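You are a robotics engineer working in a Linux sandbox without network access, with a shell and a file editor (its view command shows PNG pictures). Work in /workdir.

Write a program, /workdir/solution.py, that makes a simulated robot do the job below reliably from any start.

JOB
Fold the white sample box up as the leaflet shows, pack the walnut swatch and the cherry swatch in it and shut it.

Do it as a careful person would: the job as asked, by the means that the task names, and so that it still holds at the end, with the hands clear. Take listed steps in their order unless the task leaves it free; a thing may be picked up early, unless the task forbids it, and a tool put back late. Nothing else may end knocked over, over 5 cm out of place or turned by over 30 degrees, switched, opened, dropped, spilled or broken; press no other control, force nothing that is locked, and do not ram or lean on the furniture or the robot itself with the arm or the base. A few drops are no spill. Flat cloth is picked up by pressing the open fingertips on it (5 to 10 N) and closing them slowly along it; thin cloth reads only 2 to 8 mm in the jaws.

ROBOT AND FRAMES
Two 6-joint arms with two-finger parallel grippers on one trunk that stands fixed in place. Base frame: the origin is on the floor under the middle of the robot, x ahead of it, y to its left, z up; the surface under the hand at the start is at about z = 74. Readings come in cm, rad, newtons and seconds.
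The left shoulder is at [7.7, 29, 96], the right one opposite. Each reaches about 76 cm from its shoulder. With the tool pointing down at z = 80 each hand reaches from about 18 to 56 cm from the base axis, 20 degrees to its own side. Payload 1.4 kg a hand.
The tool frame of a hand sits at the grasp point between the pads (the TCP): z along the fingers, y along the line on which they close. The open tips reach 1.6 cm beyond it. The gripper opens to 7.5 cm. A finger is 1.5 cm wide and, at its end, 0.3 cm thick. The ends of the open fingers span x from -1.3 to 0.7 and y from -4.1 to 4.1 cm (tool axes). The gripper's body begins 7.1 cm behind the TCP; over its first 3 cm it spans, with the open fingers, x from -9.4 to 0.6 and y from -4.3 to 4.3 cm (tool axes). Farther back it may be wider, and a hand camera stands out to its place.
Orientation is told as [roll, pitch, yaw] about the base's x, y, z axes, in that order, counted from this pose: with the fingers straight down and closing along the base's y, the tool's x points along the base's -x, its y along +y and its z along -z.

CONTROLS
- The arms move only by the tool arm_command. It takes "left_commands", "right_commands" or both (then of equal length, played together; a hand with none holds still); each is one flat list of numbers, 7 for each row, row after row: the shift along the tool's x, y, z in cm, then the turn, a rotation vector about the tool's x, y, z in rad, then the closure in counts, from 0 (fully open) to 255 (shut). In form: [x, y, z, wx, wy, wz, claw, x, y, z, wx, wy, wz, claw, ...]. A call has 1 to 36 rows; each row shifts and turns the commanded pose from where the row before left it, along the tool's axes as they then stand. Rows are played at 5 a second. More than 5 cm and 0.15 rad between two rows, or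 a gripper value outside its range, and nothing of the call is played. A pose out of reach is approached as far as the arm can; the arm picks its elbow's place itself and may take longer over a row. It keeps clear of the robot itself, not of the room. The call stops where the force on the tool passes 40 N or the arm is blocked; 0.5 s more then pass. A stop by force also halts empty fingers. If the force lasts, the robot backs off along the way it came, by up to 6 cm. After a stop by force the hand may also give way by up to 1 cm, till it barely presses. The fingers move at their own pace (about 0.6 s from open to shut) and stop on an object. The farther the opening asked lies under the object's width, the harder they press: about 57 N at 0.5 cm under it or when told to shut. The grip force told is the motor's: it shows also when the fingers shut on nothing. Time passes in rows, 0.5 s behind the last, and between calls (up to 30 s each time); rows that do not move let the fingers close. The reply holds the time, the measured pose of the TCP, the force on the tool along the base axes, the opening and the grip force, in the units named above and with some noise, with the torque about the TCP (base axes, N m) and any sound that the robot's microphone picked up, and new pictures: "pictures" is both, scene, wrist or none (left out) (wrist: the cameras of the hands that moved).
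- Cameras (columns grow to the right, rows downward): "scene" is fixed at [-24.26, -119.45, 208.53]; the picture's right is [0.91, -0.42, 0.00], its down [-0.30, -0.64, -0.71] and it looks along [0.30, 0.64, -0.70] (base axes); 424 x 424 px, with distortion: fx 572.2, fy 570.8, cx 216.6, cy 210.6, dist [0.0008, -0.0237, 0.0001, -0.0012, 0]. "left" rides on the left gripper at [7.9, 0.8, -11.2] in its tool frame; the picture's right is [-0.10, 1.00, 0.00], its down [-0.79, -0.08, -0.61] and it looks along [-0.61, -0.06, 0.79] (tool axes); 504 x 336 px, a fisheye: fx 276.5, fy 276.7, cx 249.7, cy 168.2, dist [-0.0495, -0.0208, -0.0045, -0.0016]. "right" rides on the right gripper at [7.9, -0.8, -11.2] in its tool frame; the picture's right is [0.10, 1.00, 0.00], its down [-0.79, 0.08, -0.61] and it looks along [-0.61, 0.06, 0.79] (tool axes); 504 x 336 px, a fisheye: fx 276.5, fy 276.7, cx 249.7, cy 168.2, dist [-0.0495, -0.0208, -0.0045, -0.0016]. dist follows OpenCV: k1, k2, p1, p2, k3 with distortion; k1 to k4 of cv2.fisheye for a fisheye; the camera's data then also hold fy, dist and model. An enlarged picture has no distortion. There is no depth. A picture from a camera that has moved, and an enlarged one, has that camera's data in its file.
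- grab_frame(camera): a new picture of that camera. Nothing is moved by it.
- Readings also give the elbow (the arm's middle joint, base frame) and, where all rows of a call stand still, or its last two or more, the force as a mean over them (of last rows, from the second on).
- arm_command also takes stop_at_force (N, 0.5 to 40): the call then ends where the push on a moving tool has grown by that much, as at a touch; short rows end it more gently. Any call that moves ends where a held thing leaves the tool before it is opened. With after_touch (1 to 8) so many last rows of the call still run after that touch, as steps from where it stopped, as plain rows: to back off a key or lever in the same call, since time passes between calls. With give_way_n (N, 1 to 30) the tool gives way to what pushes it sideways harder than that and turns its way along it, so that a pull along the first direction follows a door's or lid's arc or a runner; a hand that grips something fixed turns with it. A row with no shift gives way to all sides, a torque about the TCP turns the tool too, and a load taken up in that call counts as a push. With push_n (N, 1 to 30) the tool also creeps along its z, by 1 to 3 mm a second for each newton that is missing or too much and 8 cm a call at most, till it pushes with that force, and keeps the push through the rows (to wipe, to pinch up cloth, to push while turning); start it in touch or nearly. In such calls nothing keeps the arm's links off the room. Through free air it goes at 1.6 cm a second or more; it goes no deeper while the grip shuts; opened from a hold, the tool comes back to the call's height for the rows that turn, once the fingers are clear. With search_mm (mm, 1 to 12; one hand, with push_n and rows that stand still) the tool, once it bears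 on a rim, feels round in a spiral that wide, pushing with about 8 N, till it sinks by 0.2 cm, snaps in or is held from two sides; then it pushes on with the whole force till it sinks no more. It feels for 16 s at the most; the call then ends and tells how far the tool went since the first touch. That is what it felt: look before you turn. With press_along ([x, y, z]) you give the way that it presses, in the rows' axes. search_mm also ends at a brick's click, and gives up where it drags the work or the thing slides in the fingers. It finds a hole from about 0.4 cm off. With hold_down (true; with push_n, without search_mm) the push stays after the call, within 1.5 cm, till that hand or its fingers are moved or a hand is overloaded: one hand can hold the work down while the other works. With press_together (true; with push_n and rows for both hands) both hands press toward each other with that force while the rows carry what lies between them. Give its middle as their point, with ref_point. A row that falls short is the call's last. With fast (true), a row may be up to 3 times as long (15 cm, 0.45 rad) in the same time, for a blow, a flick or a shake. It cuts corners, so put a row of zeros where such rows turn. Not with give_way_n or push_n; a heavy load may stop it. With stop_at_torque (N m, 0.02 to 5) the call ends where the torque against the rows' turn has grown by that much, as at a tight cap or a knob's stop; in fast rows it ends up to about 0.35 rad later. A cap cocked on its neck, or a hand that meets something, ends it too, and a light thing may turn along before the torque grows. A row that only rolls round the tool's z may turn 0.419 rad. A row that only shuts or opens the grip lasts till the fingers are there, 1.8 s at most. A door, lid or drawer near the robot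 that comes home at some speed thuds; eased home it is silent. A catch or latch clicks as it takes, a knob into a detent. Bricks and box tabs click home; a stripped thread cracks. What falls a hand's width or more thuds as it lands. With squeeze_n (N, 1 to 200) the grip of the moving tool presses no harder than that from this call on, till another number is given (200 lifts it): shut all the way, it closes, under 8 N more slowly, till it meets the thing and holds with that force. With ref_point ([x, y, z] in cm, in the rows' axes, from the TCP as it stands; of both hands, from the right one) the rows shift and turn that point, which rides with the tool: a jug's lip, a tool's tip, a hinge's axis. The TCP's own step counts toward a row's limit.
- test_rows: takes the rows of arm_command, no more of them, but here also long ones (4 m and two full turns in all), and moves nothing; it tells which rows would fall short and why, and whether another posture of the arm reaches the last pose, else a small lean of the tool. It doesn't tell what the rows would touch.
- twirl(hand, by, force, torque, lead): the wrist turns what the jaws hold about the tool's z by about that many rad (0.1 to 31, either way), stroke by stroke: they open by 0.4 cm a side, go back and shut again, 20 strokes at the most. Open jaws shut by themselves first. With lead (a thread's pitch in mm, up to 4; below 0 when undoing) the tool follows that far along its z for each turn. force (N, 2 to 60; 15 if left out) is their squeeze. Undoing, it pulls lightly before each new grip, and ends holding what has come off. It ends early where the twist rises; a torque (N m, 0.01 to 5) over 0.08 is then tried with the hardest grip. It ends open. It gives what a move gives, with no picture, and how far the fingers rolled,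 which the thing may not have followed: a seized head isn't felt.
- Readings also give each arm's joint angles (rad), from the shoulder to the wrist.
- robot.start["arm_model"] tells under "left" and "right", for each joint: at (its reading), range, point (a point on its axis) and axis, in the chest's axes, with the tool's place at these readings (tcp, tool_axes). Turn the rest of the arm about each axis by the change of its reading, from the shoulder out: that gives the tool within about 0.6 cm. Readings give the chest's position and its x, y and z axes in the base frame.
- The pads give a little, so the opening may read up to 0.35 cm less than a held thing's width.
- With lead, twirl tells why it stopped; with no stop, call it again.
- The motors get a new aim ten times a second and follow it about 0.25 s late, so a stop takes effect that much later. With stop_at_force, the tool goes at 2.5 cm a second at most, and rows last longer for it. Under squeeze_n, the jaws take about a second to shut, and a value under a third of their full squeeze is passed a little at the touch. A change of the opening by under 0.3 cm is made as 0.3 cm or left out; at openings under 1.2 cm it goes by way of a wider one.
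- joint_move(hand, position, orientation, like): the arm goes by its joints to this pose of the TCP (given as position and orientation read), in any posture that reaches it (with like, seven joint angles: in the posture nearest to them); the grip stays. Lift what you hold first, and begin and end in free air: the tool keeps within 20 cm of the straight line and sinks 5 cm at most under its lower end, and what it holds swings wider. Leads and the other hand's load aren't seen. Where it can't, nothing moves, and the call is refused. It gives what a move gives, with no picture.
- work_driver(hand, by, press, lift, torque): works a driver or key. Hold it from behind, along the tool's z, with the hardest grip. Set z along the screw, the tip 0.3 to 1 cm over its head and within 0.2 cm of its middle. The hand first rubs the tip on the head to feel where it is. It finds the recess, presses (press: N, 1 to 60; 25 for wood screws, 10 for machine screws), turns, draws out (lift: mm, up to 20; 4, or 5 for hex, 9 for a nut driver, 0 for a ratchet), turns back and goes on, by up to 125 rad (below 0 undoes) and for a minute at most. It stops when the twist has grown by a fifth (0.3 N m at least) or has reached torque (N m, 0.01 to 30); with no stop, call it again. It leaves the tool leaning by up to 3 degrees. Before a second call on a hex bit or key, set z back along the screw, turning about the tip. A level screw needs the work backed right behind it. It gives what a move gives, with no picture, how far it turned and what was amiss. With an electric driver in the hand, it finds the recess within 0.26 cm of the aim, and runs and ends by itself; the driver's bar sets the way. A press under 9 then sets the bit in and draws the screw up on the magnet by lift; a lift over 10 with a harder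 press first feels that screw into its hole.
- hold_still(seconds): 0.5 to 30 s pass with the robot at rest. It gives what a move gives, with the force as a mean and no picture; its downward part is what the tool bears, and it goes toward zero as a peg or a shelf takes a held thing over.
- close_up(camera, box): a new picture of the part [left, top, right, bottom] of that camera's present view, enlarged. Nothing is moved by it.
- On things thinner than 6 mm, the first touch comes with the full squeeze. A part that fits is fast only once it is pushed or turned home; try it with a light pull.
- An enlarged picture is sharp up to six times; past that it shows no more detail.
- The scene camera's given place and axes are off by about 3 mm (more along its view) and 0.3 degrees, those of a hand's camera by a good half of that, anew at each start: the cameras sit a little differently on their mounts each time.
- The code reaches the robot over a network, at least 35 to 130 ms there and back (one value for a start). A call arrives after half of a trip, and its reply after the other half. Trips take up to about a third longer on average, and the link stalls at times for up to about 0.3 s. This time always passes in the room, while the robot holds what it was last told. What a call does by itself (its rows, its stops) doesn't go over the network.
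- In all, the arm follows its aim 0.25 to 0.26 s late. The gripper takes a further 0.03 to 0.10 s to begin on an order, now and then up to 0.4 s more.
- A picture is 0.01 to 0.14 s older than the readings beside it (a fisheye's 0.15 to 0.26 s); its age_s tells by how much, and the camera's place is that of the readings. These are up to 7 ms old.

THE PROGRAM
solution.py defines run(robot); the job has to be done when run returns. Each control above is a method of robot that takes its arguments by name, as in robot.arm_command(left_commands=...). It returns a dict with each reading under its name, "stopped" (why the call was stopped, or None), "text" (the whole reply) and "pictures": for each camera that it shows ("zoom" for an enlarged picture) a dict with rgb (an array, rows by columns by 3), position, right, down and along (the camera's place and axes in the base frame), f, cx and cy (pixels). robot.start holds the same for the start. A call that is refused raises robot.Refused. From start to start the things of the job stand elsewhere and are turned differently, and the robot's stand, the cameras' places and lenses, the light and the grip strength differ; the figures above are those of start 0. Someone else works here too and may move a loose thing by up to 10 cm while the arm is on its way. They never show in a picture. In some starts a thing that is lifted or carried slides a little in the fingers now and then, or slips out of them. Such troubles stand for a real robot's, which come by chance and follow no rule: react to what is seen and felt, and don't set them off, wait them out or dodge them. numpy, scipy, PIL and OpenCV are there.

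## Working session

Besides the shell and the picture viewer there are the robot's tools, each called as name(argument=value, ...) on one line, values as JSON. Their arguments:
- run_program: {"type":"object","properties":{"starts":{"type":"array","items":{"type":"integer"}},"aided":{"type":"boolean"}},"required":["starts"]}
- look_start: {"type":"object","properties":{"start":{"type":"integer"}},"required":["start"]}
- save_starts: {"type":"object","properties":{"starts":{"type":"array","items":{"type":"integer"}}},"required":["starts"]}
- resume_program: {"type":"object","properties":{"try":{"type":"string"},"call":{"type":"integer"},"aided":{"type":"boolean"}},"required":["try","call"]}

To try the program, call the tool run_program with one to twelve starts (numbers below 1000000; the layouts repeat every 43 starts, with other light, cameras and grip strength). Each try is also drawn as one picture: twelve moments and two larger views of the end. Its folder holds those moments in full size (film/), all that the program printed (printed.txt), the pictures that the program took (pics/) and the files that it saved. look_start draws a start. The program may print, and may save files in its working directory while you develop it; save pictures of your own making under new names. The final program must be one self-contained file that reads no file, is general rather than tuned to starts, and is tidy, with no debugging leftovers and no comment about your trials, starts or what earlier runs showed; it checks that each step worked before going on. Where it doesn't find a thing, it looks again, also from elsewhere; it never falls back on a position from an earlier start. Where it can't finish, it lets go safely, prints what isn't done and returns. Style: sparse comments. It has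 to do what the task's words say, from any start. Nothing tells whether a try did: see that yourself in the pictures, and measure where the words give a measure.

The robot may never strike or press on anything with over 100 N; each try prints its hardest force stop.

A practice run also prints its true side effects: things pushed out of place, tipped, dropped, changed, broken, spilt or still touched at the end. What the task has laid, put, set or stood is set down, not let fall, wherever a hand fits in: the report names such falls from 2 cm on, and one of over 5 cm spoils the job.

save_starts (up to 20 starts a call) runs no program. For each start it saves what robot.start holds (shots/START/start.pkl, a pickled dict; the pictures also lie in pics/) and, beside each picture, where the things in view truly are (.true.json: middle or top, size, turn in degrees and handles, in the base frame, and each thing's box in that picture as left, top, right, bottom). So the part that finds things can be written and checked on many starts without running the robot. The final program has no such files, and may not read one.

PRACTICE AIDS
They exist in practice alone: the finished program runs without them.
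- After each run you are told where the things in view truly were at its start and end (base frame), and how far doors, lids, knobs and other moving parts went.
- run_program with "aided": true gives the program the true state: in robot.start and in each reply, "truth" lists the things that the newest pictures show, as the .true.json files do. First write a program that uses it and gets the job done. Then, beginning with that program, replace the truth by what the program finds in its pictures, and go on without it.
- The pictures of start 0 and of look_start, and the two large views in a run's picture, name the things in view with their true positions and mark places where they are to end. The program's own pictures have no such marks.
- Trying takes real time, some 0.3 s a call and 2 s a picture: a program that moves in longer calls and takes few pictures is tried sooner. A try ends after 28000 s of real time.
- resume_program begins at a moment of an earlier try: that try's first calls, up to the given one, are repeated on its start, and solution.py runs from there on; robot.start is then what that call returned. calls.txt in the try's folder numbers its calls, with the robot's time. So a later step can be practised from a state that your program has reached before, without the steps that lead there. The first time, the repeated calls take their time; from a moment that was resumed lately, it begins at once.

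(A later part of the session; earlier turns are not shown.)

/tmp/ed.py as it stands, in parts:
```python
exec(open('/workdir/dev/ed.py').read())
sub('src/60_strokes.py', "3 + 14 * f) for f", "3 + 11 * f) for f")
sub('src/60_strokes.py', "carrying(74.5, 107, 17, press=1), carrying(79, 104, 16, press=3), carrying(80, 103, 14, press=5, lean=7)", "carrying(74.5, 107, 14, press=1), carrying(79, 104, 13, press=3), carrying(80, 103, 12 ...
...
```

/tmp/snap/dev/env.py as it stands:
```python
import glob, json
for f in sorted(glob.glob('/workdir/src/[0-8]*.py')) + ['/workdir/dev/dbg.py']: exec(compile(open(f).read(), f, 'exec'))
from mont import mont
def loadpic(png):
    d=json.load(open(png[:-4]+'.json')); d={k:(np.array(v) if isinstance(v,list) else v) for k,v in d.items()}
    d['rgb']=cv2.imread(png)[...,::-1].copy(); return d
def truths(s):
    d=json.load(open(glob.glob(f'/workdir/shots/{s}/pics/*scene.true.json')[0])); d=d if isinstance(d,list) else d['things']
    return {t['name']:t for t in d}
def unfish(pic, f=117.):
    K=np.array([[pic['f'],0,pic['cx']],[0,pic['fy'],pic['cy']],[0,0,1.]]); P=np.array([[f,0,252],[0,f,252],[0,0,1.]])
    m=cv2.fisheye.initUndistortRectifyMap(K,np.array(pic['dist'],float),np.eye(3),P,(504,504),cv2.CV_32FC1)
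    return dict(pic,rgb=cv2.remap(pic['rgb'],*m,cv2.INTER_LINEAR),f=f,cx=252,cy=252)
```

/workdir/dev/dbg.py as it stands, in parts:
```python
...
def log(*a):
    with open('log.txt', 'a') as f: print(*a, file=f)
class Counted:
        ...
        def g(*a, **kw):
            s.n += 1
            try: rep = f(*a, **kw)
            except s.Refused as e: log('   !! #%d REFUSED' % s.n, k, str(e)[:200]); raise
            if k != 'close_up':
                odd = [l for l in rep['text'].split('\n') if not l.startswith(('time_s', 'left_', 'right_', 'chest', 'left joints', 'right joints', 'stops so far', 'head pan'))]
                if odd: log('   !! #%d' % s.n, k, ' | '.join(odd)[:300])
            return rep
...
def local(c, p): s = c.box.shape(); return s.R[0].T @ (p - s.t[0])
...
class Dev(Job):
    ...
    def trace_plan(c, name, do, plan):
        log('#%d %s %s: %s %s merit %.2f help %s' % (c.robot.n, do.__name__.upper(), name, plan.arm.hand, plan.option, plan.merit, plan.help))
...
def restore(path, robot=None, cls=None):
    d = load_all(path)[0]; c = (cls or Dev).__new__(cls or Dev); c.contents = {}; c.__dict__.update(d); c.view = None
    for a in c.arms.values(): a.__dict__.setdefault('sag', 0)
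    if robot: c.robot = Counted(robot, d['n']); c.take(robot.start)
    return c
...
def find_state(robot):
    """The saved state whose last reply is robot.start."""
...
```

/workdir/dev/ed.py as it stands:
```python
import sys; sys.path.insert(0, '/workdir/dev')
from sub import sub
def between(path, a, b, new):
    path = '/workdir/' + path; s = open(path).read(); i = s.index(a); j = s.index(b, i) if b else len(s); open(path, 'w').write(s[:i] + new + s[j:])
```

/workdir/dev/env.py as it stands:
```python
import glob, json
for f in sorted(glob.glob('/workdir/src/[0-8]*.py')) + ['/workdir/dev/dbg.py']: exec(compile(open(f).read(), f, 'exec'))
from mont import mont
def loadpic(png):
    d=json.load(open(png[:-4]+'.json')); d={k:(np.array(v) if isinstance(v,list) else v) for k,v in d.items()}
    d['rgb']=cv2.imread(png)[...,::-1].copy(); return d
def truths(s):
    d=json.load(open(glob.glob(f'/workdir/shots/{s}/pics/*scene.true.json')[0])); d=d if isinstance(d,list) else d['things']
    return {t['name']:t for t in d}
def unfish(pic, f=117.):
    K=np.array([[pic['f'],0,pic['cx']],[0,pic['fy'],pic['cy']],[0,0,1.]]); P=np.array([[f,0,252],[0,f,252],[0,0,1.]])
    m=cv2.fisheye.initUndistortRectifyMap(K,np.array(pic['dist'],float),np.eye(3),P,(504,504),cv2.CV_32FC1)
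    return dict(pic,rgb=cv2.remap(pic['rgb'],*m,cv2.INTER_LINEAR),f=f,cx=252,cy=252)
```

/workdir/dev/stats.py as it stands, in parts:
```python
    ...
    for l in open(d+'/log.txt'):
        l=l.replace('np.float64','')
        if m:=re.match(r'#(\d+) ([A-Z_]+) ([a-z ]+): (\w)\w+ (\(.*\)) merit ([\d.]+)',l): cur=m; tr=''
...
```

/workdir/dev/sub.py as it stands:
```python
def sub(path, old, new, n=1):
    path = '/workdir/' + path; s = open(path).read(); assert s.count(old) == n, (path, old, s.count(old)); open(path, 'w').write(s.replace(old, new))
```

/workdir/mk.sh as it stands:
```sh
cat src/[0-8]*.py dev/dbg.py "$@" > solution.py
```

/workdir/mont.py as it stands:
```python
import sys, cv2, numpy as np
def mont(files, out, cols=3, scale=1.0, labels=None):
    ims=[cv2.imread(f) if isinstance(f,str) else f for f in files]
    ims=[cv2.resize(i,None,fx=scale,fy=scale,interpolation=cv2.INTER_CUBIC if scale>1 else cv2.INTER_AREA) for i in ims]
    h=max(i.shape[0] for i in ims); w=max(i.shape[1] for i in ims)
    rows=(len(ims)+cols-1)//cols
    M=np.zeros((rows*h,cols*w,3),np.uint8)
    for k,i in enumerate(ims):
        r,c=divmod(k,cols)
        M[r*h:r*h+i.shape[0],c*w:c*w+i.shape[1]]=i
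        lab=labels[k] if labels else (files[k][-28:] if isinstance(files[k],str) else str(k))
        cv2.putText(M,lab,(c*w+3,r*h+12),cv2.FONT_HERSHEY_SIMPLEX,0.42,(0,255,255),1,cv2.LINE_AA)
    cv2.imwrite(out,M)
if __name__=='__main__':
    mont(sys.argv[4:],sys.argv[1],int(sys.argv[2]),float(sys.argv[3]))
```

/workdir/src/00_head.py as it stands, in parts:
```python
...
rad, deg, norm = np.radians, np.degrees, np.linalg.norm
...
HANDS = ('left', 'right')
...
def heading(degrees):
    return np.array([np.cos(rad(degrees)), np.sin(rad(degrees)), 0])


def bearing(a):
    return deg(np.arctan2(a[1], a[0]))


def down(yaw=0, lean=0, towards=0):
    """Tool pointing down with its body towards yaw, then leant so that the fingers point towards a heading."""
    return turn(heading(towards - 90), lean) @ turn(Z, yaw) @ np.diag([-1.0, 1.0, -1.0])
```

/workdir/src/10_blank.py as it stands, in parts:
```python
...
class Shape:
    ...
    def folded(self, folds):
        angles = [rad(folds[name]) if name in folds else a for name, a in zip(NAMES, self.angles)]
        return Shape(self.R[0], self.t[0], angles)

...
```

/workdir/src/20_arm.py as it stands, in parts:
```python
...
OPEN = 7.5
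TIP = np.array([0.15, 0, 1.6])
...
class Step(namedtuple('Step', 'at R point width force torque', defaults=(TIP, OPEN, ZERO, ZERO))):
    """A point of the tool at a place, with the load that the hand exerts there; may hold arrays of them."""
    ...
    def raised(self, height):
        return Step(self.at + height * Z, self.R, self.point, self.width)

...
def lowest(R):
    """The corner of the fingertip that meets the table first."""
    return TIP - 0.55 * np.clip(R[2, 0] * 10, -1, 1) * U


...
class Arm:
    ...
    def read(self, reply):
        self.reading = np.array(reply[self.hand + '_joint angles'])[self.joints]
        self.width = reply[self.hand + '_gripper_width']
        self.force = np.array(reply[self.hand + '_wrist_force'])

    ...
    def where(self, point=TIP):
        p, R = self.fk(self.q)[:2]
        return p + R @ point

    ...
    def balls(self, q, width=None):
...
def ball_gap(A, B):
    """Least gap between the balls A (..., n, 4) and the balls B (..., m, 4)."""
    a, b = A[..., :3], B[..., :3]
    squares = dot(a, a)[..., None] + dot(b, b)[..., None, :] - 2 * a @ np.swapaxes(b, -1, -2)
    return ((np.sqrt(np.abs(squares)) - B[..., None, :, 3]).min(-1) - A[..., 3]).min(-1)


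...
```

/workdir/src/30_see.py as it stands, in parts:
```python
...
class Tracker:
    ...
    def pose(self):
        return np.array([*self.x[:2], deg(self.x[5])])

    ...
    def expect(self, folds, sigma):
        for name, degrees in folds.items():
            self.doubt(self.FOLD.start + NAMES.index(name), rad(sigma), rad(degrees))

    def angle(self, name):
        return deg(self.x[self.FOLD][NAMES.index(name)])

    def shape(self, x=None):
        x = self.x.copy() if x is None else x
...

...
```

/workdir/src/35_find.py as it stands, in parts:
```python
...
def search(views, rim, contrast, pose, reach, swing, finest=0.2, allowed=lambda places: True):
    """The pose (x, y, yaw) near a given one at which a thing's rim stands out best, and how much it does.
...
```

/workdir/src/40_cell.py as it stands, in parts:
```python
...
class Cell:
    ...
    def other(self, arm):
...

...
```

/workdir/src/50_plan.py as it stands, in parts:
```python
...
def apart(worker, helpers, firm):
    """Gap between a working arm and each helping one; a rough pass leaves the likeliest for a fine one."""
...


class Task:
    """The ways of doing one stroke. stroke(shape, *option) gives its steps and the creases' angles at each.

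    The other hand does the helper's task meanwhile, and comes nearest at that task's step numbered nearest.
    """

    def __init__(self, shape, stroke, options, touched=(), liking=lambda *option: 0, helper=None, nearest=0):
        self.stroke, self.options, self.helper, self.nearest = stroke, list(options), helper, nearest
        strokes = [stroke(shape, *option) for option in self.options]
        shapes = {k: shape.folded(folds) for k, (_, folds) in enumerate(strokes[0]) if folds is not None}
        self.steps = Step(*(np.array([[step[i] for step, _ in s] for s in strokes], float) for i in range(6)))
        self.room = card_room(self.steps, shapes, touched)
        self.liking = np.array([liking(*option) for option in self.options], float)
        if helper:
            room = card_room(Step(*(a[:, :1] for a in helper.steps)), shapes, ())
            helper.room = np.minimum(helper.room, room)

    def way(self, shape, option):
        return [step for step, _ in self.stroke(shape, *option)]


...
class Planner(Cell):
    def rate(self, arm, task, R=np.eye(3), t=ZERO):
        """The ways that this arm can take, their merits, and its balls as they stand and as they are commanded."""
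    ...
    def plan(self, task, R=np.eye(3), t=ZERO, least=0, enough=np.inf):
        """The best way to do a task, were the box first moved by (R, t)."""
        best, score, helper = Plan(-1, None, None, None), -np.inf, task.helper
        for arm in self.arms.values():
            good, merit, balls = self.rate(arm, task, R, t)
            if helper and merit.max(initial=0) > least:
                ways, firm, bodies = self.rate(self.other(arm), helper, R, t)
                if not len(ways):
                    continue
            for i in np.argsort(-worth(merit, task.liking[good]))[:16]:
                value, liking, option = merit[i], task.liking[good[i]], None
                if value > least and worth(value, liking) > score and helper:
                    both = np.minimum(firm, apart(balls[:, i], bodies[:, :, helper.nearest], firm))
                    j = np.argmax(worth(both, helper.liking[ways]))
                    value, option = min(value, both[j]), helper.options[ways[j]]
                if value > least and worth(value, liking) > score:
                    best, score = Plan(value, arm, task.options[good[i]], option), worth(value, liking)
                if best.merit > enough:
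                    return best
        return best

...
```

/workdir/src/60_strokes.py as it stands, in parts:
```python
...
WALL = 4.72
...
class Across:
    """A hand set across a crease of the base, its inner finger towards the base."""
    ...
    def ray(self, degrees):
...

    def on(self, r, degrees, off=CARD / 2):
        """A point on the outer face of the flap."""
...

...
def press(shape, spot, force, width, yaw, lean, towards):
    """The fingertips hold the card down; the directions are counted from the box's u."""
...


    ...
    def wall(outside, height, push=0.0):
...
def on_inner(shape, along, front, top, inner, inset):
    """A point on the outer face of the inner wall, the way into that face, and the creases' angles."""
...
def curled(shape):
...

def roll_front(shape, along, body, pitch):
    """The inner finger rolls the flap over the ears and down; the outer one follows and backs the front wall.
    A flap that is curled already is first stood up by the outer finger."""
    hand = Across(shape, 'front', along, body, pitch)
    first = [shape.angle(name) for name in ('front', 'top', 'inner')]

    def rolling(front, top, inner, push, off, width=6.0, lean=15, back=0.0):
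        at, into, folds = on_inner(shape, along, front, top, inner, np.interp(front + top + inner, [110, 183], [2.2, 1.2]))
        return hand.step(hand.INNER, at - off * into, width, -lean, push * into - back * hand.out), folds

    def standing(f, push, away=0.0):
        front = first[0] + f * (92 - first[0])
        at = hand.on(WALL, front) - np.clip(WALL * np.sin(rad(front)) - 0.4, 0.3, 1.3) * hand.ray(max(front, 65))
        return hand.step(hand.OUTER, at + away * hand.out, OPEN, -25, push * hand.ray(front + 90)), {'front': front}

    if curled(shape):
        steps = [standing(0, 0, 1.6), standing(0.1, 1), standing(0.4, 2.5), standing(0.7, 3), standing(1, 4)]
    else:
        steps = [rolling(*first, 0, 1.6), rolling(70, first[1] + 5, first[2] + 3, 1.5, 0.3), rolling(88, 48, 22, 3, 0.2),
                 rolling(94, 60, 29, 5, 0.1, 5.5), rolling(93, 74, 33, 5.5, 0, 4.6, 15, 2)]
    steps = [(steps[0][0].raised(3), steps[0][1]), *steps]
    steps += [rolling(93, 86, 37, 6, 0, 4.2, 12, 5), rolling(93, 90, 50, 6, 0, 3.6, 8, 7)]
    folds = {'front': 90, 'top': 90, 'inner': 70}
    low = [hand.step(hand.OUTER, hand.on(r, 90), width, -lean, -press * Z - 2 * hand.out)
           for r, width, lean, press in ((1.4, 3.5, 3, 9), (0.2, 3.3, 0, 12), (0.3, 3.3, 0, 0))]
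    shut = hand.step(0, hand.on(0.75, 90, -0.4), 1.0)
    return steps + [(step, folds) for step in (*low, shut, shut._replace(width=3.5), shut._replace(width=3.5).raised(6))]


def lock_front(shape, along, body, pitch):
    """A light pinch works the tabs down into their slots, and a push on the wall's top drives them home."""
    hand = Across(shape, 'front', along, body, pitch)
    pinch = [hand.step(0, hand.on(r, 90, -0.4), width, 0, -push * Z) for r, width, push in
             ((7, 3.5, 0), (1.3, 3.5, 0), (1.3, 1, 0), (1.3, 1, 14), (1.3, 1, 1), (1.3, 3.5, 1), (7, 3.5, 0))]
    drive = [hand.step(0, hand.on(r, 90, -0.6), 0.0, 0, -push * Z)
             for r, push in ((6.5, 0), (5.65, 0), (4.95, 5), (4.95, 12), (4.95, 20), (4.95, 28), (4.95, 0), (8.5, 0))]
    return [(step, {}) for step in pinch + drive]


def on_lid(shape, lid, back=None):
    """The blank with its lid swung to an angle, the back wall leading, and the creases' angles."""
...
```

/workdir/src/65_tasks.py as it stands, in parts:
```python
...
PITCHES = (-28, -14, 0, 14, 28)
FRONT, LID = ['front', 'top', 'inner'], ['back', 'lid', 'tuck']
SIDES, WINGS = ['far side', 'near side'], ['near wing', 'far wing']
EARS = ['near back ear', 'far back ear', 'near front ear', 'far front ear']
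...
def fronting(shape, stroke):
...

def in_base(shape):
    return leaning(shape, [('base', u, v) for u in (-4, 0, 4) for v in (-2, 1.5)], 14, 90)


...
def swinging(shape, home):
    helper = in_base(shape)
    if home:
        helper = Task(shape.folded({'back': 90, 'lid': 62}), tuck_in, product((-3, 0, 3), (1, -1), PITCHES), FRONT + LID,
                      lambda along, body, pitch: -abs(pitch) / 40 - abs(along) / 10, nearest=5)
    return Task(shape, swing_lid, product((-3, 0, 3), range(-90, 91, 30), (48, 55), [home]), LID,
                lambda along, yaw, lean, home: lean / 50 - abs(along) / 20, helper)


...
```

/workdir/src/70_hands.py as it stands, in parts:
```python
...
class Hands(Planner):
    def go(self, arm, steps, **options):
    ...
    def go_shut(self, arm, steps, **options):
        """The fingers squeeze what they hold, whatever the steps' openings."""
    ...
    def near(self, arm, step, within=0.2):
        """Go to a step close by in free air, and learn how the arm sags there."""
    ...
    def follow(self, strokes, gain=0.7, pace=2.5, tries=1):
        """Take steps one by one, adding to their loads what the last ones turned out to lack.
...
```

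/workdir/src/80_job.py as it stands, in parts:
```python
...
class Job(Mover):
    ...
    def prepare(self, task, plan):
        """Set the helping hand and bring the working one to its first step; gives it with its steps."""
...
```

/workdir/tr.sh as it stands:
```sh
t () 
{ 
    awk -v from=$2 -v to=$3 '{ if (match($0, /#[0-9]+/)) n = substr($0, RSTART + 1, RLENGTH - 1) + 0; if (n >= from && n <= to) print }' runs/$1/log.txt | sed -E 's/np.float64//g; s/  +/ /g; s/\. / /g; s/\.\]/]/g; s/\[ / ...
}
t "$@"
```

```bash
cd /workdir; cat src/00_head.py; sed -n 125,215p src/75_eyes.py; grep -n "def hold" -A16 src/*.py
```

```text
"""Folds the sample box from its flat blank, packs the two swatches and shuts the lid.

Lengths are in cm, forces in N. The box frame has its origin under the middle of the base, u towards
the far side wall, v towards the lid and z up.
"""
import re
from collections import Counter, namedtuple
from contextlib import suppress
from copy import copy, deepcopy
from itertools import product

import cv2
import numpy as np
from scipy.spatial.transform import Rotation

rad, deg, norm = np.radians, np.degrees, np.linalg.norm
U, V, Z = np.eye(3)
HANDS = ('left', 'right')


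class Trouble(Exception):
    pass


def skew(a):
    return np.array([[0, -a[2], a[1]], [a[2], 0, -a[0]], [-a[1], a[0], 0]])


def rv(w):
    angle = norm(w)
    K = skew(np.asarray(w) / max(angle, 1e-12))
    return np.eye(3) + np.sin(angle) * K + (1 - np.cos(angle)) * K @ K


def rvec(R):
    return Rotation.from_matrix(R).as_rotvec()


def turn(axis, degrees):
    return rv(rad(degrees) * np.asarray(axis, float))


def cross(a, b):
    return a[..., [1, 2, 0]] * b[..., [2, 0, 1]] - a[..., [2, 0, 1]] * b[..., [1, 2, 0]]


def dot(a, b):
    return np.sum(a * b, -1)


def unit(a):
    return a / (norm(a, axis=-1, keepdims=True) + 1e-12)


def heading(degrees):
    return np.array([np.cos(rad(degrees)), np.sin(rad(degrees)), 0])


def bearing(a):
    return deg(np.arctan2(a[1], a[0]))


def down(yaw=0, lean=0, towards=0):
    """Tool pointing down with its body towards yaw, then leant so that the fingers point towards a heading."""
    return turn(heading(towards - 90), lean) @ turn(Z, yaw) @ np.diag([-1.0, 1.0, -1.0])


        self.box.may_have_moved(0.4, 1.5)
        self.fresh, tried = False, []
        if not arm or not sound(self.look(arm), 2.5):
            for distance in (27, 27, 33, 33, 33):
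                if (arm := self.peer(self.box.shape().t[0], tried, distance=distance)) and sound(self.look(arm)):
                    self.fresh = True
                    return
            raise Trouble('the box cannot be made out')

    def inspect(self, *guesses):
        """Find out where the box is and which guess of some creases holds, from as many places as it takes."""
        names, tried, self.fresh = list(guesses[0]), [], False
        guesses = self.doubts = [{name: folds[name] for name in names} for folds in guesses]
        scores = 25.0 * (np.arange(len(guesses)) == 0)
        self.box.expect({name: angle for name in NAMES if abs(angle := self.box.angle(name)) > 20}, 1.2)
        self.box.expect(guesses[0], 5)
        for attempt, distance in enumerate((27, 27, 27, 33, 33, 33)):
            shape = self.box.shape()
            middle = np.mean([shape.at(name, *np.mean(BLANK[name][3][0], 0)) for name in names], 0)
            if not (arm := self.peer(0.75 * middle + 0.25 * shape.t[0], tried, names, distance)):
                continue
            self.box.may_have_moved(0.4, 1.5)
            views = self.snap(arm), self.snap(arm, NARROW)
            fits = self.match(views, guesses)
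            best = max(fits, key=evidence)
            surprise = best.shape().differs(fits[0].shape())
            if surprise or not sound(best, 10 if best.shape().differs(shape) else 5):
                more = self.suggest(views[1], best, guesses)
                fits += [self.fit(views, folds, best.pose) for folds in more]
                guesses, scores = guesses + more, np.r_[scores, [scores.max() - 60] * len(more)]
            if sound(max(fits, key=evidence)):
                scores = scores + [evidence(box) for box in fits]
                order = np.argsort(-scores)[:6]
                fits, scores = [fits[i] for i in order], scores[order]
                guesses = [{name: box.angle(name) for name in names} for box in fits]
                lead = scores[0] - max((s for s, box in zip(scores, fits) if box.shape().differs(fits[0].shape())), default=-1e3)
                self.fresh = sound(fits[0])
                if self.fresh:
                    self.adopt(fits[0])
            self.trace_inspect(views, fits, scores, names)  # DEV
            if self.fresh and (lead > 60 and sound(fits[0], 3) and not surprise or attempt >= 2):
                self.box.expect(guesses[0], 1.2)
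                self.doubts = []
                return
        raise Trouble('the box cannot be made out')

    def survey(self):
        """Find the blank, the leaflet, the table's edges and the swatches."""
        self.things['leaflet'] = leaflet_block([45, 0, 0], TABLE, 200)
        self.box.put([38, 10, 0], 20, 90)
        views = []
        for x, y, z, yaw, lean in ((30, 26, 104, -12, 38), (35, 14, 96, 70, 8), (33, 22, 97, 20, 25)):
            for arm in sorted(self.arms.values(), key=lambda arm: -arm.side * arm.where()[1]):
                if y < 20:
                    self.park(self.other(arm))
                R = down(arm.side * yaw, lean, arm.side * yaw)
                self.reach(arm, Step(np.array([x, arm.side * y, z]), R, ZERO), wait=2)
                views.append(self.snap(arm))
            fits = []
            for view in (view for view in views if view.arm.hand == 'left'):
                pose, _ = search([view], box_rim(self.box.shape()), paler, self.box.pose, 28, 180, 0.4)
                fits.append(self.box.fitted(view, pose=pose))
            if len(views) > 2 and max(map(evidence, fits)) > 120:
                break
        else:
            raise Trouble('the blank was not found')
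        self.box.put(max(fits, key=evidence).pose, 2, 5)
        for view in views * 2:
            if sound(box := self.box.fitted(view)):
                self.adopt(box)
        for view in views:
            self.box.place(view, self.box.x * ~np.isin(np.arange(len(self.box.x)), self.box.own(view.arm)[6:12]))
        shape = self.box.shape()
        self.top = table_outline(views, shape)
        pose, merit = search(views, leaflet_rim(self.table), paler, np.array([60, 15, 0]), 30, 45, 0.4,
                             lambda places: shape.gap(with_radii(places[:, None] + self.table * Z, 0)) > 2)
        self.things['leaflet'] = leaflet_block(pose, self.table, LEAFLET[0] if merit > 0.3 else 200)
        self.trace_survey(views, pose, merit)  # DEV
        self.find_swatches(views)

    def spot(self, view, pose, reach, floor):
        """The likeliest swatch near a pose in a view, apart from the known ones; None if there is none."""
        def allowed(places):
            apart = [block_gap(with_radii(places[:, None] + s.block[0] * Z, 0), *s.block) > 2 for s in self.swatches]
            return np.all([self.inland(places) > 2.8, places[:, 0] > 16, *apart], 0)

        wood, view = self.wood(view), view.unmasked()
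        for swatch in self.swatches:
            view.blank_out(*swatch.block)
        pose, _ = search([view], swatch_rim(floor, True), redder_than(wood), pose, reach, 90, 0.4, allowed)
        pose, merit = search([view], swatch_rim(floor), redder_than(wood), pose, 1.5, 12, 0.1)
src/78_move.py:5:    def hold(self, arm, step):
src/78_move.py-6-        self.reach(arm, step.raised(2.5), wait=2)
src/78_move.py-7-        self.confirm(arm)
src/78_move.py-8-        self.press(arm, step)
src/78_move.py-9-
src/78_move.py-10-    def press(self, arm, step):
src/78_move.py-11-        self.near(arm, step.raised(0.7), 0.4)
src/78_move.py-12-        arm.holding = step
src/78_move.py-13-        self.go(arm, [step.raised(0), step], pace=2)
src/78_move.py-14-
src/78_move.py-15-    def draggers(self, way, angle):
src/78_move.py-16-        """For each hand that is needed, the steps that shift the box, and turn it if two hands can."""
src/78_move.py-17-        shape = self.box.shape()
src/78_move.py-18-        spots = [(name, u, v) for name, v in (('base', -4), ('base', 0), ('base', 4), ('front', -10.5), ('inner', -15.5),
src/78_move.py-19-                                              ('lid', 16), ('lid', 23)) for u in (-5, 0, 5) if name in shape.flat()]
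src/78_move.py-20-
src/78_move.py-21-        def ways(share, turned, force, width):
```

```bash
cd /workdir; cp -r src old/src_v11; python3 - <<'EOF'
exec(open('/workdir/dev/ed.py').read())
between('src/60_strokes.py','def roll_front(','def lock_front(','''def roll_front(shape, along, body, pitch):
    """The inner finger rolls the flap over the ears and down; the outer one follows and backs the front wall.
    A flap that is curled already is first stood up by the outer finger, and the inner one comes down on it."""
    hand = Across(shape, 'front', along, body, pitch)
    first = [shape.angle(name) for name in ('front', 'top', 'inner')]

    def rolling(front, top, inner, push, off, width=6.0, lean=15, back=0.0):
        at, into, folds = on_inner(shape, along, front, top, inner, np.interp(front + top + inner, [110, 183], [2.2, 1.2]))
        return hand.step(hand.INNER, at - off * into, width, -lean, push * into - back * hand.out), folds

    def standing(f, push, away=0.0):
        front = first[0] + f * (92 - first[0])
        at = hand.on(WALL, front) - np.clip(WALL * np.sin(rad(front)) - 0.4, 0.3, 1.3) * hand.ray(max(front, 65))
        return hand.step(hand.OUTER, at + away * hand.out, OPEN, -25, push * hand.ray(front + 90)), {'front': front}

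    def backing(r, width, lean, press, push=2):
        step = hand.step(hand.OUTER, hand.on(r, 90), width, -lean, -press * Z - push * hand.out)
        return step, {'front': 90, 'top': 90, 'inner': 70}

    if curled(shape):
        steps = [standing(0, 0, 1.6), standing(0.1, 1), standing(0.4, 2.5), standing(0.7, 3), standing(1, 4)]
        steps += [backing(3.6, 4.0, 32, 0, 4), backing(3.2, 3.5, 14, 3, 4)]
    else:
        steps = [rolling(*first, 0, 1.6), rolling(70, first[1] + 5, first[2] + 3, 1.5, 0.3), rolling(88, 48, 22, 3, 0.2),
                 rolling(94, 60, 29, 5, 0.1, 5.5), rolling(93, 74, 33, 5.5, 0, 4.6, 15, 2),
                 rolling(93, 86, 37, 6, 0, 4.2, 12, 5), rolling(93, 90, 50, 6, 0, 3.6, 8, 7)]
    steps = [(steps[0][0].raised(3), steps[0][1]), *steps]
    steps += [backing(1.4, 3.5, 3, 9), backing(0.2, 3.3, 0, 12), backing(0.3, 3.3, 0, 0)]
    shut = hand.step(0, hand.on(0.75, 90, -0.4), 1.0)
    return steps + [(step, steps[-1][1]) for step in (shut, shut._replace(width=3.5), shut._replace(width=3.5).raised(6))]


def drive_front(shape, along, towards, body, lean):
    """Shut fingers hold the base down, and later lie across the top of the pinched wall and drive it home."""
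    hold = press(shape, ('base', along / 2, 4), 25, 0.0, towards + body, 30, towards)[0]
    own = bearing(shape.R[0, :, 0])
    R, way = down(own + towards + body, lean, own + towards), 0.2 * heading(own + towards) - Z
    return [hold] + [(Step(shape.at('base', along, -7.55, z), R, TIP - 1.3 * Z, 0.0, push * way), {})
                     for z, push in ((9.5, 0), (7, 0), (5.9, 5), (5.8, 12), (5.7, 19), (5.7, 26), (5.7, 0), (9.5, 0))]


''')
sub('src/50_plan.py','''    The other hand does the helper's task meanwhile, and comes nearest at that task's step numbered nearest.
''','''    The other hand does the helper's task meanwhile, and comes nearest at that task's steps numbered nearest.
''')
sub('src/50_plan.py','helper=None, nearest=0):','helper=None, nearest=(0,)):')
sub('src/50_plan.py','''                    both = np.minimum(firm, apart(balls[:, i], bodies[:, :, helper.nearest], firm))
''','''                    both = firm
                    for k in helper.nearest:
                        both = np.minimum(both, apart(balls[:, i], bodies[:, :, k], both))
''')
sub('src/65_tasks.py','nearest=5)','nearest=[5])')
sub('src/65_tasks.py','''def in_base(shape):''','''def rolling_again(shape):
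    """A curled flap does not drop into the slots by itself, so the other hand has to get at the wall's top too."""
    ways = product((-7.5, -5.5, 5.5, 7.5), range(-135, -44, 15), (-90, 90), (48, 56))
    helper = Task(shape.folded({'front': 90, 'top': 70, 'inner': 110}), drive_front, ways, FRONT + EARS[2:],
                  lambda along, towards, body, lean: lean / 40 - abs(towards + 90) / 100, nearest=[5, 0])
    return Task(shape, roll_front, product((-4.4, -2.2, 0, 2.2, 4.4), (1, -1), PITCHES), FRONT + EARS[2:],
                lambda along, body, pitch: -abs(pitch) / 60 - abs(along) / 20, helper)


def in_base(shape):''')
EOF
cat > dev/f5.py <<'EOF'
exec(open('dev/env.py').read())
import glob, re, time
for run in sys.argv[1:]:
    L=open('runs/%s/log.txt'%run).read()
    n=re.search(r'#(\d+) ROLL_OVER',L)[1]
    c=restore('runs/%s/st/%s.pkl'%(run,n))
    sh=c.box.shape().folded({'front':52,'top':45,'inner':65})
    t0=time.time(); task=rolling_again(sh); p=c.plan(task)
    print(run,c.box.pose.round(0),'room>0: %d/%d'%((task.helper.room>0).sum(),len(task.helper.room)),'merit %.2f'%p.merit,p.arm and p.arm.hand,p.option,p.help,'%.1fs'%(time.time()-t0))
EOF
export OMP_NUM_THREADS=1 OPENBLAS_NUM_THREADS=1; python3 - 077_start44 077_start50 077_start45 077_start47 077_start49 077_start51 077_start53 077_start55 077_start56 077_start58 077_start59 077_start86 < dev/f5.py
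```

```text
077_start44 [41. 10.  1.] room>0: 17/112 merit -1.00 None None None 0.3s
077_start50 [ 42.   6. -18.] room>0: 30/112 merit -1.00 None None None 0.4s
077_start45 [ 41.   6. -17.] room>0: 33/112 merit -1.00 None None None 0.5s
077_start47 [39.  2.  2.] room>0: 25/112 merit -1.00 None None None 0.4s
077_start49 [40.  2. -3.] room>0: 27/112 merit -1.00 None None None 0.4s
077_start51 [ 39.   7. -20.] room>0: 26/112 merit -1.00 None None None 0.4s
077_start53 [39.  2.  2.] room>0: 33/112 merit -1.00 None None None 0.5s
077_start55 [39.  6.  1.] room>0: 35/112 merit -1.00 None None None 0.5s
077_start56 [39.  6.  2.] room>0: 27/112 merit -1.00 None None None 0.5s
077_start58 [41.  6. -4.] room>0: 30/112 merit -1.00 None None None 0.5s
077_start59 [ 41.   7. -19.] room>0: 25/112 merit -1.00 None None None 0.3s
077_start86 [41. 10.  3.] room>0: 25/112 merit -1.00 None None None 0.4s
```

```bash
cd /workdir; cat > dev/f6.py <<'EOF'
exec(open('dev/env.py').read())
import glob, re, time
for run in sys.argv[1:]:
    L=open('runs/%s/log.txt'%run).read()
    n=re.search(r'#(\d+) ROLL_OVER',L)[1]
    c=restore('runs/%s/st/%s.pkl'%(run,n))
    sh=c.box.shape().folded({'front':52,'top':45,'inner':65})
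    task=rolling_again(sh); h=task.helper
    print(run,c.box.pose.round(0))
    good,m,b=c.rate(c.arms['right'],task); print(' right',[(task.options[g],round(x,1)) for g,x in zip(good,m) if x>0])
    g2,m2,b2=c.rate(c.arms['left'],h)
    for o,r in zip(h.options,h.room):
        i=h.options.index(o); k=np.flatnonzero(g2==i)
        if r>0:
            s=''
            if len(k):
                gaps=[(min(ball_gap(b2[t,k[0],5],b[t,j].reshape(-1,4)) for t in (0,1)),min(ball_gap(b2[t,k[0],5],b[t,j,-3]) for t in (0,1)),min(ball_gap(b2[t,k[0],0],b[t,j].reshape(-1,4)) for t in (0,1)),task.options[good[j]]) for j in range(len(good)) if m[j]>0.2]
                s='%.1f'%m2[k[0]]+' all %.1f last %.1f hold %.1f %s'%max(gaps,key=lambda g:g[1])
            print('  ',o,'room %.1f'%r,s)
EOF
export OMP_NUM_THREADS=1 OPENBLAS_NUM_THREADS=1; python3 - 077_start44 < dev/f6.py | sed 's/np.float64//g'
```

```text
077_start44 [41. 10.  1.]
 right [((-4.4, -1, 0), (1.5)), ((-4.4, -1, 14), (1.5)), ((-4.4, -1, 28), (0.2)), ((-2.2, -1, 0), (1.5)), ((-2.2, -1, 14), (1.5)), ((-2.2, -1, 28), (1.5)), ((0, -1, 0), (1.5)), ((0, -1, 14), (1.5)), ((0, -1, 28), (1.5)), ((2.2, -1, 14), (1.5)), ((2.2, -1, 28), (1.0)), ((4.4, -1, 14), (1.2)), ((4.4, -1, 28), (1.0))]
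   (-7.5, -105, 90, 48) room 0.5 0.5 all -2.6 last -1.5 hold 0.7 (4.4, -1, 14)
   (-7.5, -105, 90, 56) room 0.5 -0.3 all -2.0 last -0.5 hold 0.7 (4.4, -1, 14)
   (-7.5, -45, 90, 48) room 0.3 -5.5 all -0.8 last 0.0 hold 5.4 (4.4, -1, 14)
   (-5.5, -105, 90, 48) room 0.3 0.3 all -2.5 last -2.0 hold 1.7 (-2.2, -1, 28)
   (-5.5, -105, 90, 56) room 0.3 -0.3 all -2.3 last -1.2 hold 1.7 (-2.2, -1, 28)
   (-5.5, -90, 90, 48) room 0.4 -0.3 all -1.6 last -1.1 hold 2.2 (4.4, -1, 14)
   (-5.5, -90, 90, 56) room 0.4 -0.9 all -1.2 last -0.4 hold 2.2 (4.4, -1, 14)
   (-5.5, -45, 90, 48) room 0.3 -5.2 all -1.5 last -0.6 hold 3.3 (2.2, -1, 14)
   (-5.5, -45, 90, 56) room 0.1 -6.4 all -1.2 last -0.2 hold 4.7 (4.4, -1, 14)
   (5.5, -135, -90, 48) room 0.2 
   (5.5, -90, -90, 48) room 0.2 
   (5.5, -90, -90, 56) room 0.2 
   (5.5, -75, -90, 48) room 0.4 
   (5.5, -75, -90, 56) room 0.4 
   (7.5, -135, -90, 48) room 0.3 
   (7.5, -75, -90, 48) room 0.5 
   (7.5, -75, -90, 56) room 0.5 
```

```bash
cd /workdir; cat > dev/f7.py <<'EOF'
exec(open('dev/env.py').read())
import glob, re, time
def drv(shape, along, yaw, lean, towards):
    own = bearing(shape.R[0, :, 0]); R = down(own + yaw, lean, own + towards)
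    return [(Step(shape.at('base', along, -7.55, z), R, lowest(R), 0.0, -push * Z), {}) for z, push in ((8, 0), (5.3, 0), (5.1, 26))]
def pin(shape, along, body, pitch):
    hand = Across(shape, 'front', along, body, pitch)
    return [(hand.step(0, hand.on(0.75, 90, -0.4), w), {}) for w in (1.0, 3.5)]
for run in sys.argv[1:]:
    L=open('runs/%s/log.txt'%run).read()
    n=re.search(r'#(\d+) ROLL_OVER',L)[1]
    c=restore('runs/%s/st/%s.pkl'%(run,n))
    sh0=c.box.shape().folded({'front':52,'top':45,'inner':65})
    sh=c.box.shape().folded({'front':90,'top':70,'inner':110})
    h=Task(sh,drv,product((-8.3,-6,6,8.3),range(0,360,30),(15,30,45),range(0,360,30)),FRONT+EARS[2:]+SIDES)
    w=list(product((-6.5,-4.4,-2.2,0,2.2,4.4,6.5),(1,-1),PITCHES))
    task=Task(sh0,roll_front,w,FRONT+EARS[2:])
    print(run,c.box.pose.round(0))
    for hand in HANDS:
        arm=c.arms[hand]
        good,m,b=c.rate(arm,task); g2,m2,b2=c.rate(c.other(arm),h)
        out=[]
        for j in np.flatnonzero(m>0.3):
            k=np.flatnonzero(m2>0.3)
            gap=np.min([ball_gap(b2[t,k,2],b[t,j,-3]) for t in (0,1)],0)
            for i in np.argsort(-np.minimum(gap-0.8,m2[k]))[:3]:
                out.append((round(float(min(gap[i]-0.8,m2[k[i]],m[j])),1),task.options[good[j]],h.options[g2[k[i]]],round(float(gap[i]),1)))
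        for o in sorted(out)[::-1][:8]: print('  ',hand,o)
EOF
export OMP_NUM_THREADS=1 OPENBLAS_NUM_THREADS=1; python3 - 077_start44 077_start50 077_start47 < dev/f7.py | sed 's/np.float64//g'
```

```text
077_start44 [41. 10.  1.]
   left (-2.0, (6.5, -1, 28), (-8.3, 90, 30, 330), -1.2)
   left (-2.7, (6.5, -1, 28), (-8.3, 90, 15, 0), -1.9)
   left (-2.7, (-4.4, -1, 14), (-8.3, 90, 30, 330), -1.9)
   left (-2.8, (6.5, -1, 28), (-8.3, 90, 15, 30), -2.0)
   left (-3.0, (4.4, -1, 28), (-8.3, 90, 15, 0), -2.2)
   left (-3.1, (4.4, -1, 28), (-8.3, 90, 30, 330), -2.3)
   left (-3.1, (4.4, -1, 28), (-8.3, 90, 15, 30), -2.3)
   left (-3.1, (2.2, -1, 28), (-8.3, 90, 30, 330), -2.3)
   right (-1.5, (4.4, -1, 14), (-8.3, 270, 30, 30), -0.7)
   right (-2.0, (6.5, -1, 28), (-8.3, 270, 30, 30), -1.2)
   right (-2.2, (4.4, -1, 14), (-8.3, 60, 15, 30), -1.4)
   right (-2.3, (0, -1, 14), (-8.3, 270, 30, 30), -1.5)
   right (-2.3, (0, -1, 0), (-8.3, 270, 30, 30), -1.5)
   right (-2.3, (-2.2, -1, 0), (-8.3, 270, 30, 30), -1.5)
   right (-2.4, (-2.2, -1, 0), (-8.3, 270, 15, 0), -1.6)
   right (-2.5, (2.2, -1, 14), (-8.3, 270, 15, 330), -1.7)
077_start50 [ 42.   6. -18.]
   left (-0.3, (-2.2, -1, 28), (8.3, 30, 15, 120), 0.5)
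   left (-0.5, (-6.5, -1, 14), (6, 300, 15, 180), 0.3)
   left (-1.0, (-2.2, -1, 28), (6, 30, 15, 120), -0.2)
   left (-1.3, (-2.2, -1, 28), (6, 300, 15, 180), -0.5)
   left (-1.4, (-6.5, -1, 14), (8.3, 30, 15, 120), -0.6)
   left (-1.6, (-6.5, -1, 14), (6, 30, 15, 90), -0.8)
   left (-1.9, (0, -1, 28), (8.3, 30, 15, 120), -1.1)
   left (-1.9, (0, -1, 28), (6, 300, 15, 180), -1.1)
   right (-0.7, (0, -1, 0), (-6, 270, 30, 60), 0.1)
   right (-0.9, (0, -1, -14), (-8.3, 60, 30, 240), -0.1)
   right (-0.9, (-2.2, -1, -14), (-6, 270, 30, 60), -0.1)
   right (-1.0, (0, -1, -14), (-6, 270, 30, 60), -0.2)
   right (-1.0, (0, -1, -14), (-8.3, 90, 15, 210), -0.2)
   right (-1.1, (2.2, -1, 0), (-6, 270, 30, 60), -0.3)
   right (-1.2, (2.2, -1, 0), (-8.3, 60, 30, 240), -0.4)
   right (-1.2, (-2.2, -1, -14), (-8.3, 90, 15, 240), -0.4)
077_start47 [39.  2.  2.]
   right (-1.3, (-6.5, -1, 0), (-8.3, 270, 30, 30), -0.5)
   right (-1.4, (-4.4, -1, 0), (-8.3, 270, 30, 30), -0.6)
   right (-1.5, (4.4, -1, 14), (-8.3, 270, 30, 30), -0.7)
   right (-1.5, (-2.2, -1, -14), (-8.3, 270, 15, 330), -0.7)
   right (-1.7, (0, -1, -14), (-8.3, 270, 15, 300), -0.9)
   right (-1.7, (-6.5, -1, -14), (-8.3, 270, 30, 30), -0.9)
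   right (-1.8, (-2.2, -1, -14), (-8.3, 270, 15, 0), -1.0)
   right (-1.8, (-4.4, -1, -14), (-8.3, 270, 30, 30), -1.0)
```

```bash
cd /workdir; cp old/src_v11/50_plan.py old/src_v11/65_tasks.py src/; python3 - <<'EOF'
exec(open('/workdir/dev/ed.py').read())
between('src/60_strokes.py','def drive_front(','def lock_front(','')
EOF
echo "077_start44@467@front@front" > dev/resume.txt
cat > dev/e40.py <<'EOF'
def fine(c, what, arm):
    t = c.T; log('   >> #%d %s w%.2f at %s front %.1f top %.1f inner %.1f ears %.0f %.0f sides %.0f %.0f clicks %d F %s' % (c.robot.n, what, arm.width, local(c, arm.where()).round(2), t['front'], t['top'], t['inner'], t['near front ear'], t['far front ear'], t['near side'], t['far side'], c.clicks, arm.force))
def run(robot):
    c, _ = find_state(robot)
    c.box.expect({'top': 45, 'inner': 62}, 2)
    task = fronting(c.box.shape(), roll_front); plan = c.plan(task); c.trace_plan('x', run, plan)
    arm, steps = c.prepare(task, plan); c.clicks = 0
    c.near(arm, steps[1])
    c.follow({arm: steps[2:-3]}, gain=0.5)
    fine(c, 'rolled', arm)
    for squeeze in (25, 35, 45, 55):
        if arm.width > 1.15:
            c.go_shut(arm, steps[-3:-2], wait=5, squeeze_n=squeeze); fine(c, 'S%d' % squeeze, arm)
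    for squeeze, push in ((12, 14), (6, 10)):
        c.go_shut(arm, [steps[-3]._replace(force=-push * Z)], pace=1.5, wait=4, squeeze_n=squeeze); fine(c, 'S%d P%d' % (squeeze, push), arm)
    s = steps[-3]
    for squeeze, push in ((8, 18), (11, 22), (14, 26), (11, 26)):
        c.go_shut(arm, [s._replace(at=s.at + 1.5 * Z, force=6 * Z)], pace=1.5, wait=3, squeeze_n=4); fine(c, 'up', arm)
        c.go_shut(arm, [s._replace(at=s.at + 1.5 * Z)], pace=1.5, wait=3, squeeze_n=squeeze); fine(c, 'S%d' % squeeze, arm)
        c.go_shut(arm, [s._replace(force=-push * Z)], pace=1.0, wait=3, squeeze_n=squeeze); fine(c, 'S%d P%d' % (squeeze, push), arm)
    c.go(arm, steps[-2:-1], wait=1, squeeze_n=200); fine(c, 'open', arm)
    c.go(arm, steps[-1:], pace=3, wait=2); fine(c, 'up', arm)
EOF
sh mk.sh dev/e40.py; python3 -c "import solution"
```

```text
(no output)
```

resume_program(try="077_start44", call=467, aided=true)

```text
start 44: the program ran to its end; ended at 824 s after 35 calls; force stops 0; side effects: sample box is still touched; picture: runs/078_start44/film.png
truly, at the start (base frame, cm): white sample box middle [37.0, 28.5, 74.1], turned 27.0 degrees; walnut swatch middle [22.5, -15.4, 74.8], turned -48.0 degrees; white sample box inside top [36.9, 28.7, 74.3], turned 27.0 degrees; cherry swatch middle [24.0, 6.8, 74.8], turned 144.0 degrees; white sample box back wall middle [32.1, 37.9, 74.1], turned to -0.0 degrees (shut 90.0, open 0.0); white sample box left front ear middle [31.2, 13.5, 74.1], turned to -0.0 degrees (shut 90.0, open 0.0); white sample box left side middle [26.3, 23.0, 74.1], turned to 0.0 degrees (shut 90.0, open 0.0); white sample box left back ear middle [21.5, 32.3, 74.1], turned to 0.0 degrees (shut 90.0, open 0.0);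 white sample box right side middle [47.6, 34.0, 74.1], turned to 0.0 degrees (shut 90.0, open 0.0); white sample box front wall middle [41.8, 19.1, 74.1], turned to -0.0 degrees (shut 90.0, open 0.0); white sample box right back ear middle [42.8, 43.3, 74.1], turned to 0.0 degrees (shut 90.0, open 0.0); white sample box lid middle [27.5, 46.7, 74.1], turned to 0.0 degrees (shut 90.0, open 0.0); white sample box wall top middle [43.0, 16.8, 74.1], turned to -0.0 degrees (shut 90.0, open 0.0); white sample box left lid wing middle [17.6, 42.0, 74.1], turned to 0.0 degrees (shut 90.0, open 0.0); white sample box inner wall middle [44.2, 14.4, 74.1], turned to 0.0 degrees (shut 90.0, open 0.0); white sample box right front ear middle [52.6, 24.5, 74.1], turned to -0.0 degrees (shut 90.0, open 0.0)
truly, at the end (base frame, cm): white sample box middle [40.8, 10.0, 74.1], turned 0.0 degrees; walnut swatch middle [45.8, -34.0, 74.8], turned 0.0 degrees; white sample box inside top [40.8, 10.2, 74.3], turned 0.0 degrees; cherry swatch middle [32.2, -33.9, 74.8], turned 179.0 degrees; white sample box inner wall middle [40.8, 1.0, 79.5], turned to 70.3 degrees (shut 90.0, open 0.0); white sample box back wall middle [40.7, 20.5, 74.2], turned to 0.3 degrees (shut 90.0, open 0.0); white sample box wall top middle [40.8, -1.1, 78.2], turned to 34.2 degrees (shut 90.0, open 0.0); white sample box right back ear middle [47.9, 17.9, 76.6], turned to 89.7 degrees (shut 90.0, open 0.0); white sample box front wall middle [40.8, 0.4, 76.0], turned to 51.6 degrees (shut 90.0, open 0.0); white sample box right front ear middle [47.7, 2.1, 76.7], turned to 88.1 degrees (shut 90.0, open 0.0); white sample box left back ear middle [33.6, 17.9, 76.6], turned to 88.5 degrees (shut 90.0,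 open 0.0); white sample box left front ear middle [34.0, 2.1, 76.6], turned to 88.9 degrees (shut 90.0, open 0.0); white sample box right side middle [50.6, 10.1, 76.5], turned to 86.3 degrees (shut 90.0, open 0.0); white sample box left side middle [31.0, 9.9, 76.5], turned to 87.6 degrees (shut 90.0, open 0.0); white sample box lid middle [40.7, 30.5, 74.2], turned to -0.4 degrees (shut 90.0, open 0.0); white sample box right lid wing middle [51.7, 30.9, 74.2], turned to 0.1 degrees (shut 90.0, open 0.0)
truly, parts that move: white sample box back wall turns from 90 (shut) to 0 (open) degrees: -0 at the start, -1.3 to 3.6 on the way, 0.3 at the end; white sample box left front ear turns from 90 (shut) to 0 (open) degrees: -0 at the start, -50 to 172 on the way, 88.9 at the end; white sample box left side turns from 90 (shut) to 0 (open) degrees: 0 at the start, 0 to 154.6 on the way, 87.6 at the end; white sample box left back ear turns from 90 (shut) to 0 (open) degrees: 0 at the start, -58.1 to 172 on the way, 88.5 at the end; white sample box right side turns from 90 (shut) to 0 (open) degrees: 0 at the start, 0 to 160.5 on the way, 86.3 at the end; white sample box front wall turns from 90 (shut) to 0 (open) degrees: -0 at the start, -0.2 to 93 on the way, 51.6 at the end; white sample box right back ear turns from 90 (shut) to 0 (open) degrees: 0 at the start, -75.3 to 172 on the way, 89.7 at the end; white sample box lid turns from 90 (shut) to 0 (open) degrees: 0 at the start, -0.5 to 0.1 on the way, -0.4 at the end
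```

```bash
cd /workdir; bash tr.sh 078_start44 0 9999 170 | head -60
```

```text
resuming ((0.07162277660168931), '077_start44@467@front@front')
#467 RUN x: right (2.2, -1, 14) merit 1.38 help (('base', 0, 5.5), 25, 0.0, 315, 35, -90)
 #469 look l 158/23 err(-0.3 0.1 1) NFE=85/89 inner=62/69 top=45/34 FFE=84/88
 #470 l at [0.1 5.4 0.9] lag [0.2 -0.2 0.1] F [0 -1 -2] ff [0 0 0] w0.0 NS=88 inner=69 top=34 front=52 FS=86 (40.8, 10.0, 0.0)
 #473 look r 191/10 err(-0.0 0.3 1) NFE=85/89 inner=62/69 top=45/34 FFE=84/88
 #474 r at [1.8 -12.6 2.4] lag [0.4 0.2 0.1] F [0 1 -2] ff [0 0 0] w7.5 (40.8, 10.0, 0.0)
 #475 r at [2.6 -12.3 2.7] lag [-0.4 -0.1 -0.3] F [0 0 -1] ff [0 0 0] w7.5 (40.8, 10.0, 0.0)
 #476 r at [2.2 -12.4 2.5] lag [0 0 -0.1] F [0 1 -1] ff [0 0 0] w7.5 (40.8, 10.0, 0.0)
 #477 r at [2.4 -10.3 2.8] lag [-0.2 -0.2 -0.1] F [0 1 -1] ff [0 1 1] w7.5 front=57 (40.8, 10.0, 0.0)
 #478 r at [2.4 -9.2 3.4] lag [-0.2 -0.5 -0.2] F [0 2 -0] ff [0 2 1] w7.5 front=75 (40.8, 10.0, 0.0)
 #479 r at [2.5 -8.6 3.6] lag [-0.3 -0.3 -0.1] F [0 2 -1] ff [0 3 1] w7.5 front=83 (40.8, 10.0, 0.0)
 #480 r at [2.5 -8.1 3.7] lag [-0.3 0 -0.1] F [0 4 -2] ff [0 4 -0] w7.5 NFE=91 front=90 FFE=91 (40.8, 10.0, 0.0)
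 #481 r at [2.4 -8.1 3.5] lag [-0.2 -0.2 0.3] F [-1 2 3] ff [0 4 0] w4.0 (40.8, 10.0, 0.0)
 #482 r at [2.2 -8.2 3.4] lag [0 -0.1 0 ] F [-1 4 -4] ff [0 4 -3] w3.5 inner=72 top=37 (40.8, 10.0, 0.0)
 #483 r at [1.5 -8.2 -0.2] lag [0.7 -0.1 1.7] F [0 1 -5] ff [0 2 -9] w3.4 NFE=89 inner=93 top=52 front=87 FFE=89 (40.8, 10.0, 0.0)
 #484 r at [1.5 -8.2 0 ] lag [0.7 -0.1 0.4] F [0 0 -9] ff [0 2 -12] w3.3 inner=95 (40.8, 10.0, 0.0)
 #485 r at [1.4 -8.3 0.1] lag [0.8 0 0.4] F [1 1 3] ff [0 2 0] w3.3 top=51 (40.8, 10.0, 0.0)
 >> #485 rolled w3.34 at [1.91 -6.62 0.18] front 87.5 top 50.6 inner 94.9 ears 89 89 sides 88 87 clicks 0 F [0 -1.4 -2.8]
 >> #486 S25 w0.84 at [2.05 -7.9 0.09] front 90.6 top 58.9 inner 120.5 ears 90 90 sides 88 88 clicks 0 F [2.7 1.7 -2 ]
 >> #487 S12 P14 w0.84 at [2.15 -7.83 0.26] front 90.5 top 59.4 inner 120.0 ears 90 90 sides 88 88 clicks 0 F [-0.4 1.1 9.9]
 >> #488 S6 P10 w0.84 at [2.08 -7.89 0.17] front 90.5 top 59.6 inner 119.8 ears 90 90 sides 88 88 clicks 0 F [-0.9 0.9 6.2]
 >> #489 up w0.87 at [1.99 -7.88 0.73] front 90.5 top 59.6 inner 119.9 ears 90 90 sides 88 88 clicks 0 F [1.5 2 -8.6]
 >> #490 S8 w0.87 at [2.03 -7.86 0.84] front 90.5 top 59.6 inner 119.8 ears 90 90 sides 88 88 clicks 0 F [-1.1 1.6 -7.8]
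 >> #491 S8 P18 w0.84 at [2.08 -7.77 0.24] front 90.5 top 60.7 inner 118.8 ears 90 90 sides 88 88 clicks 0 F [1.5 2.4 16.9]
 >> #492 up w0.87 at [2.03 -7.89 0.68] front 90.5 top 60.2 inner 119.3 ears 90 90 sides 88 88 clicks 0 F [1.2 1.8 -8.9]
 >> #493 S11 w0.87 at [2.05 -7.87 0.66] front 90.5 top 60.4 inner 119.1 ears 90 90 sides 88 88 clicks 0 F [3 3.9 -6.3]
 >> #494 S11 P22 w0.84 at [2.07 -7.82 0.26] front 90.5 top 61.3 inner 118.2 ears 90 90 sides 88 88 clicks 0 F [-0.7 0.5 19.2]
 >> #495 up w0.87 at [2.05 -7.9 1.08] front 90.5 top 60.4 inner 119.1 ears 90 90 sides 88 88 clicks 0 F [-1.2 1.3 -10.4]
 >> #496 S14 w0.87 at [2.05 -7.94 0.68] front 90.4 top 61.0 inner 118.5 ears 90 90 sides 88 88 clicks 0 F [2 2.8 -5.3]
 >> #497 S14 P26 w0.84 at [1.95 -7.87 0.21] front 90.4 top 61.9 inner 117.7 ears 90 90 sides 88 88 clicks 0 F [-0.3 0.8 23.8]
 >> #498 up w0.87 at [2.04 -7.93 0.88] front 90.4 top 60.9 inner 118.6 ears 90 90 sides 88 88 clicks 0 F [2.5 3.5 -9.6]
 >> #499 S11 w0.87 at [2.1 -7.96 0.63] front 90.4 top 61.4 inner 118.1 ears 90 90 sides 88 88 clicks 0 F [2.7 3.8 -6.4]
 >> #500 S11 P26 w0.84 at [1.97 -7.9 0.26] front 90.4 top 62.2 inner 117.5 ears 90 90 sides 88 88 clicks 0 F [-1.8 1.4 22.9]
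 >> #501 open w3.46 at [2.2 -7.7 0.32] front 88.3 top 56.8 inner 101.8 ears 89 89 sides 88 88 clicks 0 F [0.1 1.5 -0.8]
 >> #502 up w3.46 at [2.28 -7.73 6.59] front 51.6 top 34.2 inner 70.3 ears 89 88 sides 88 86 clicks 0 F [0.4 -0.6 -1.1]
```

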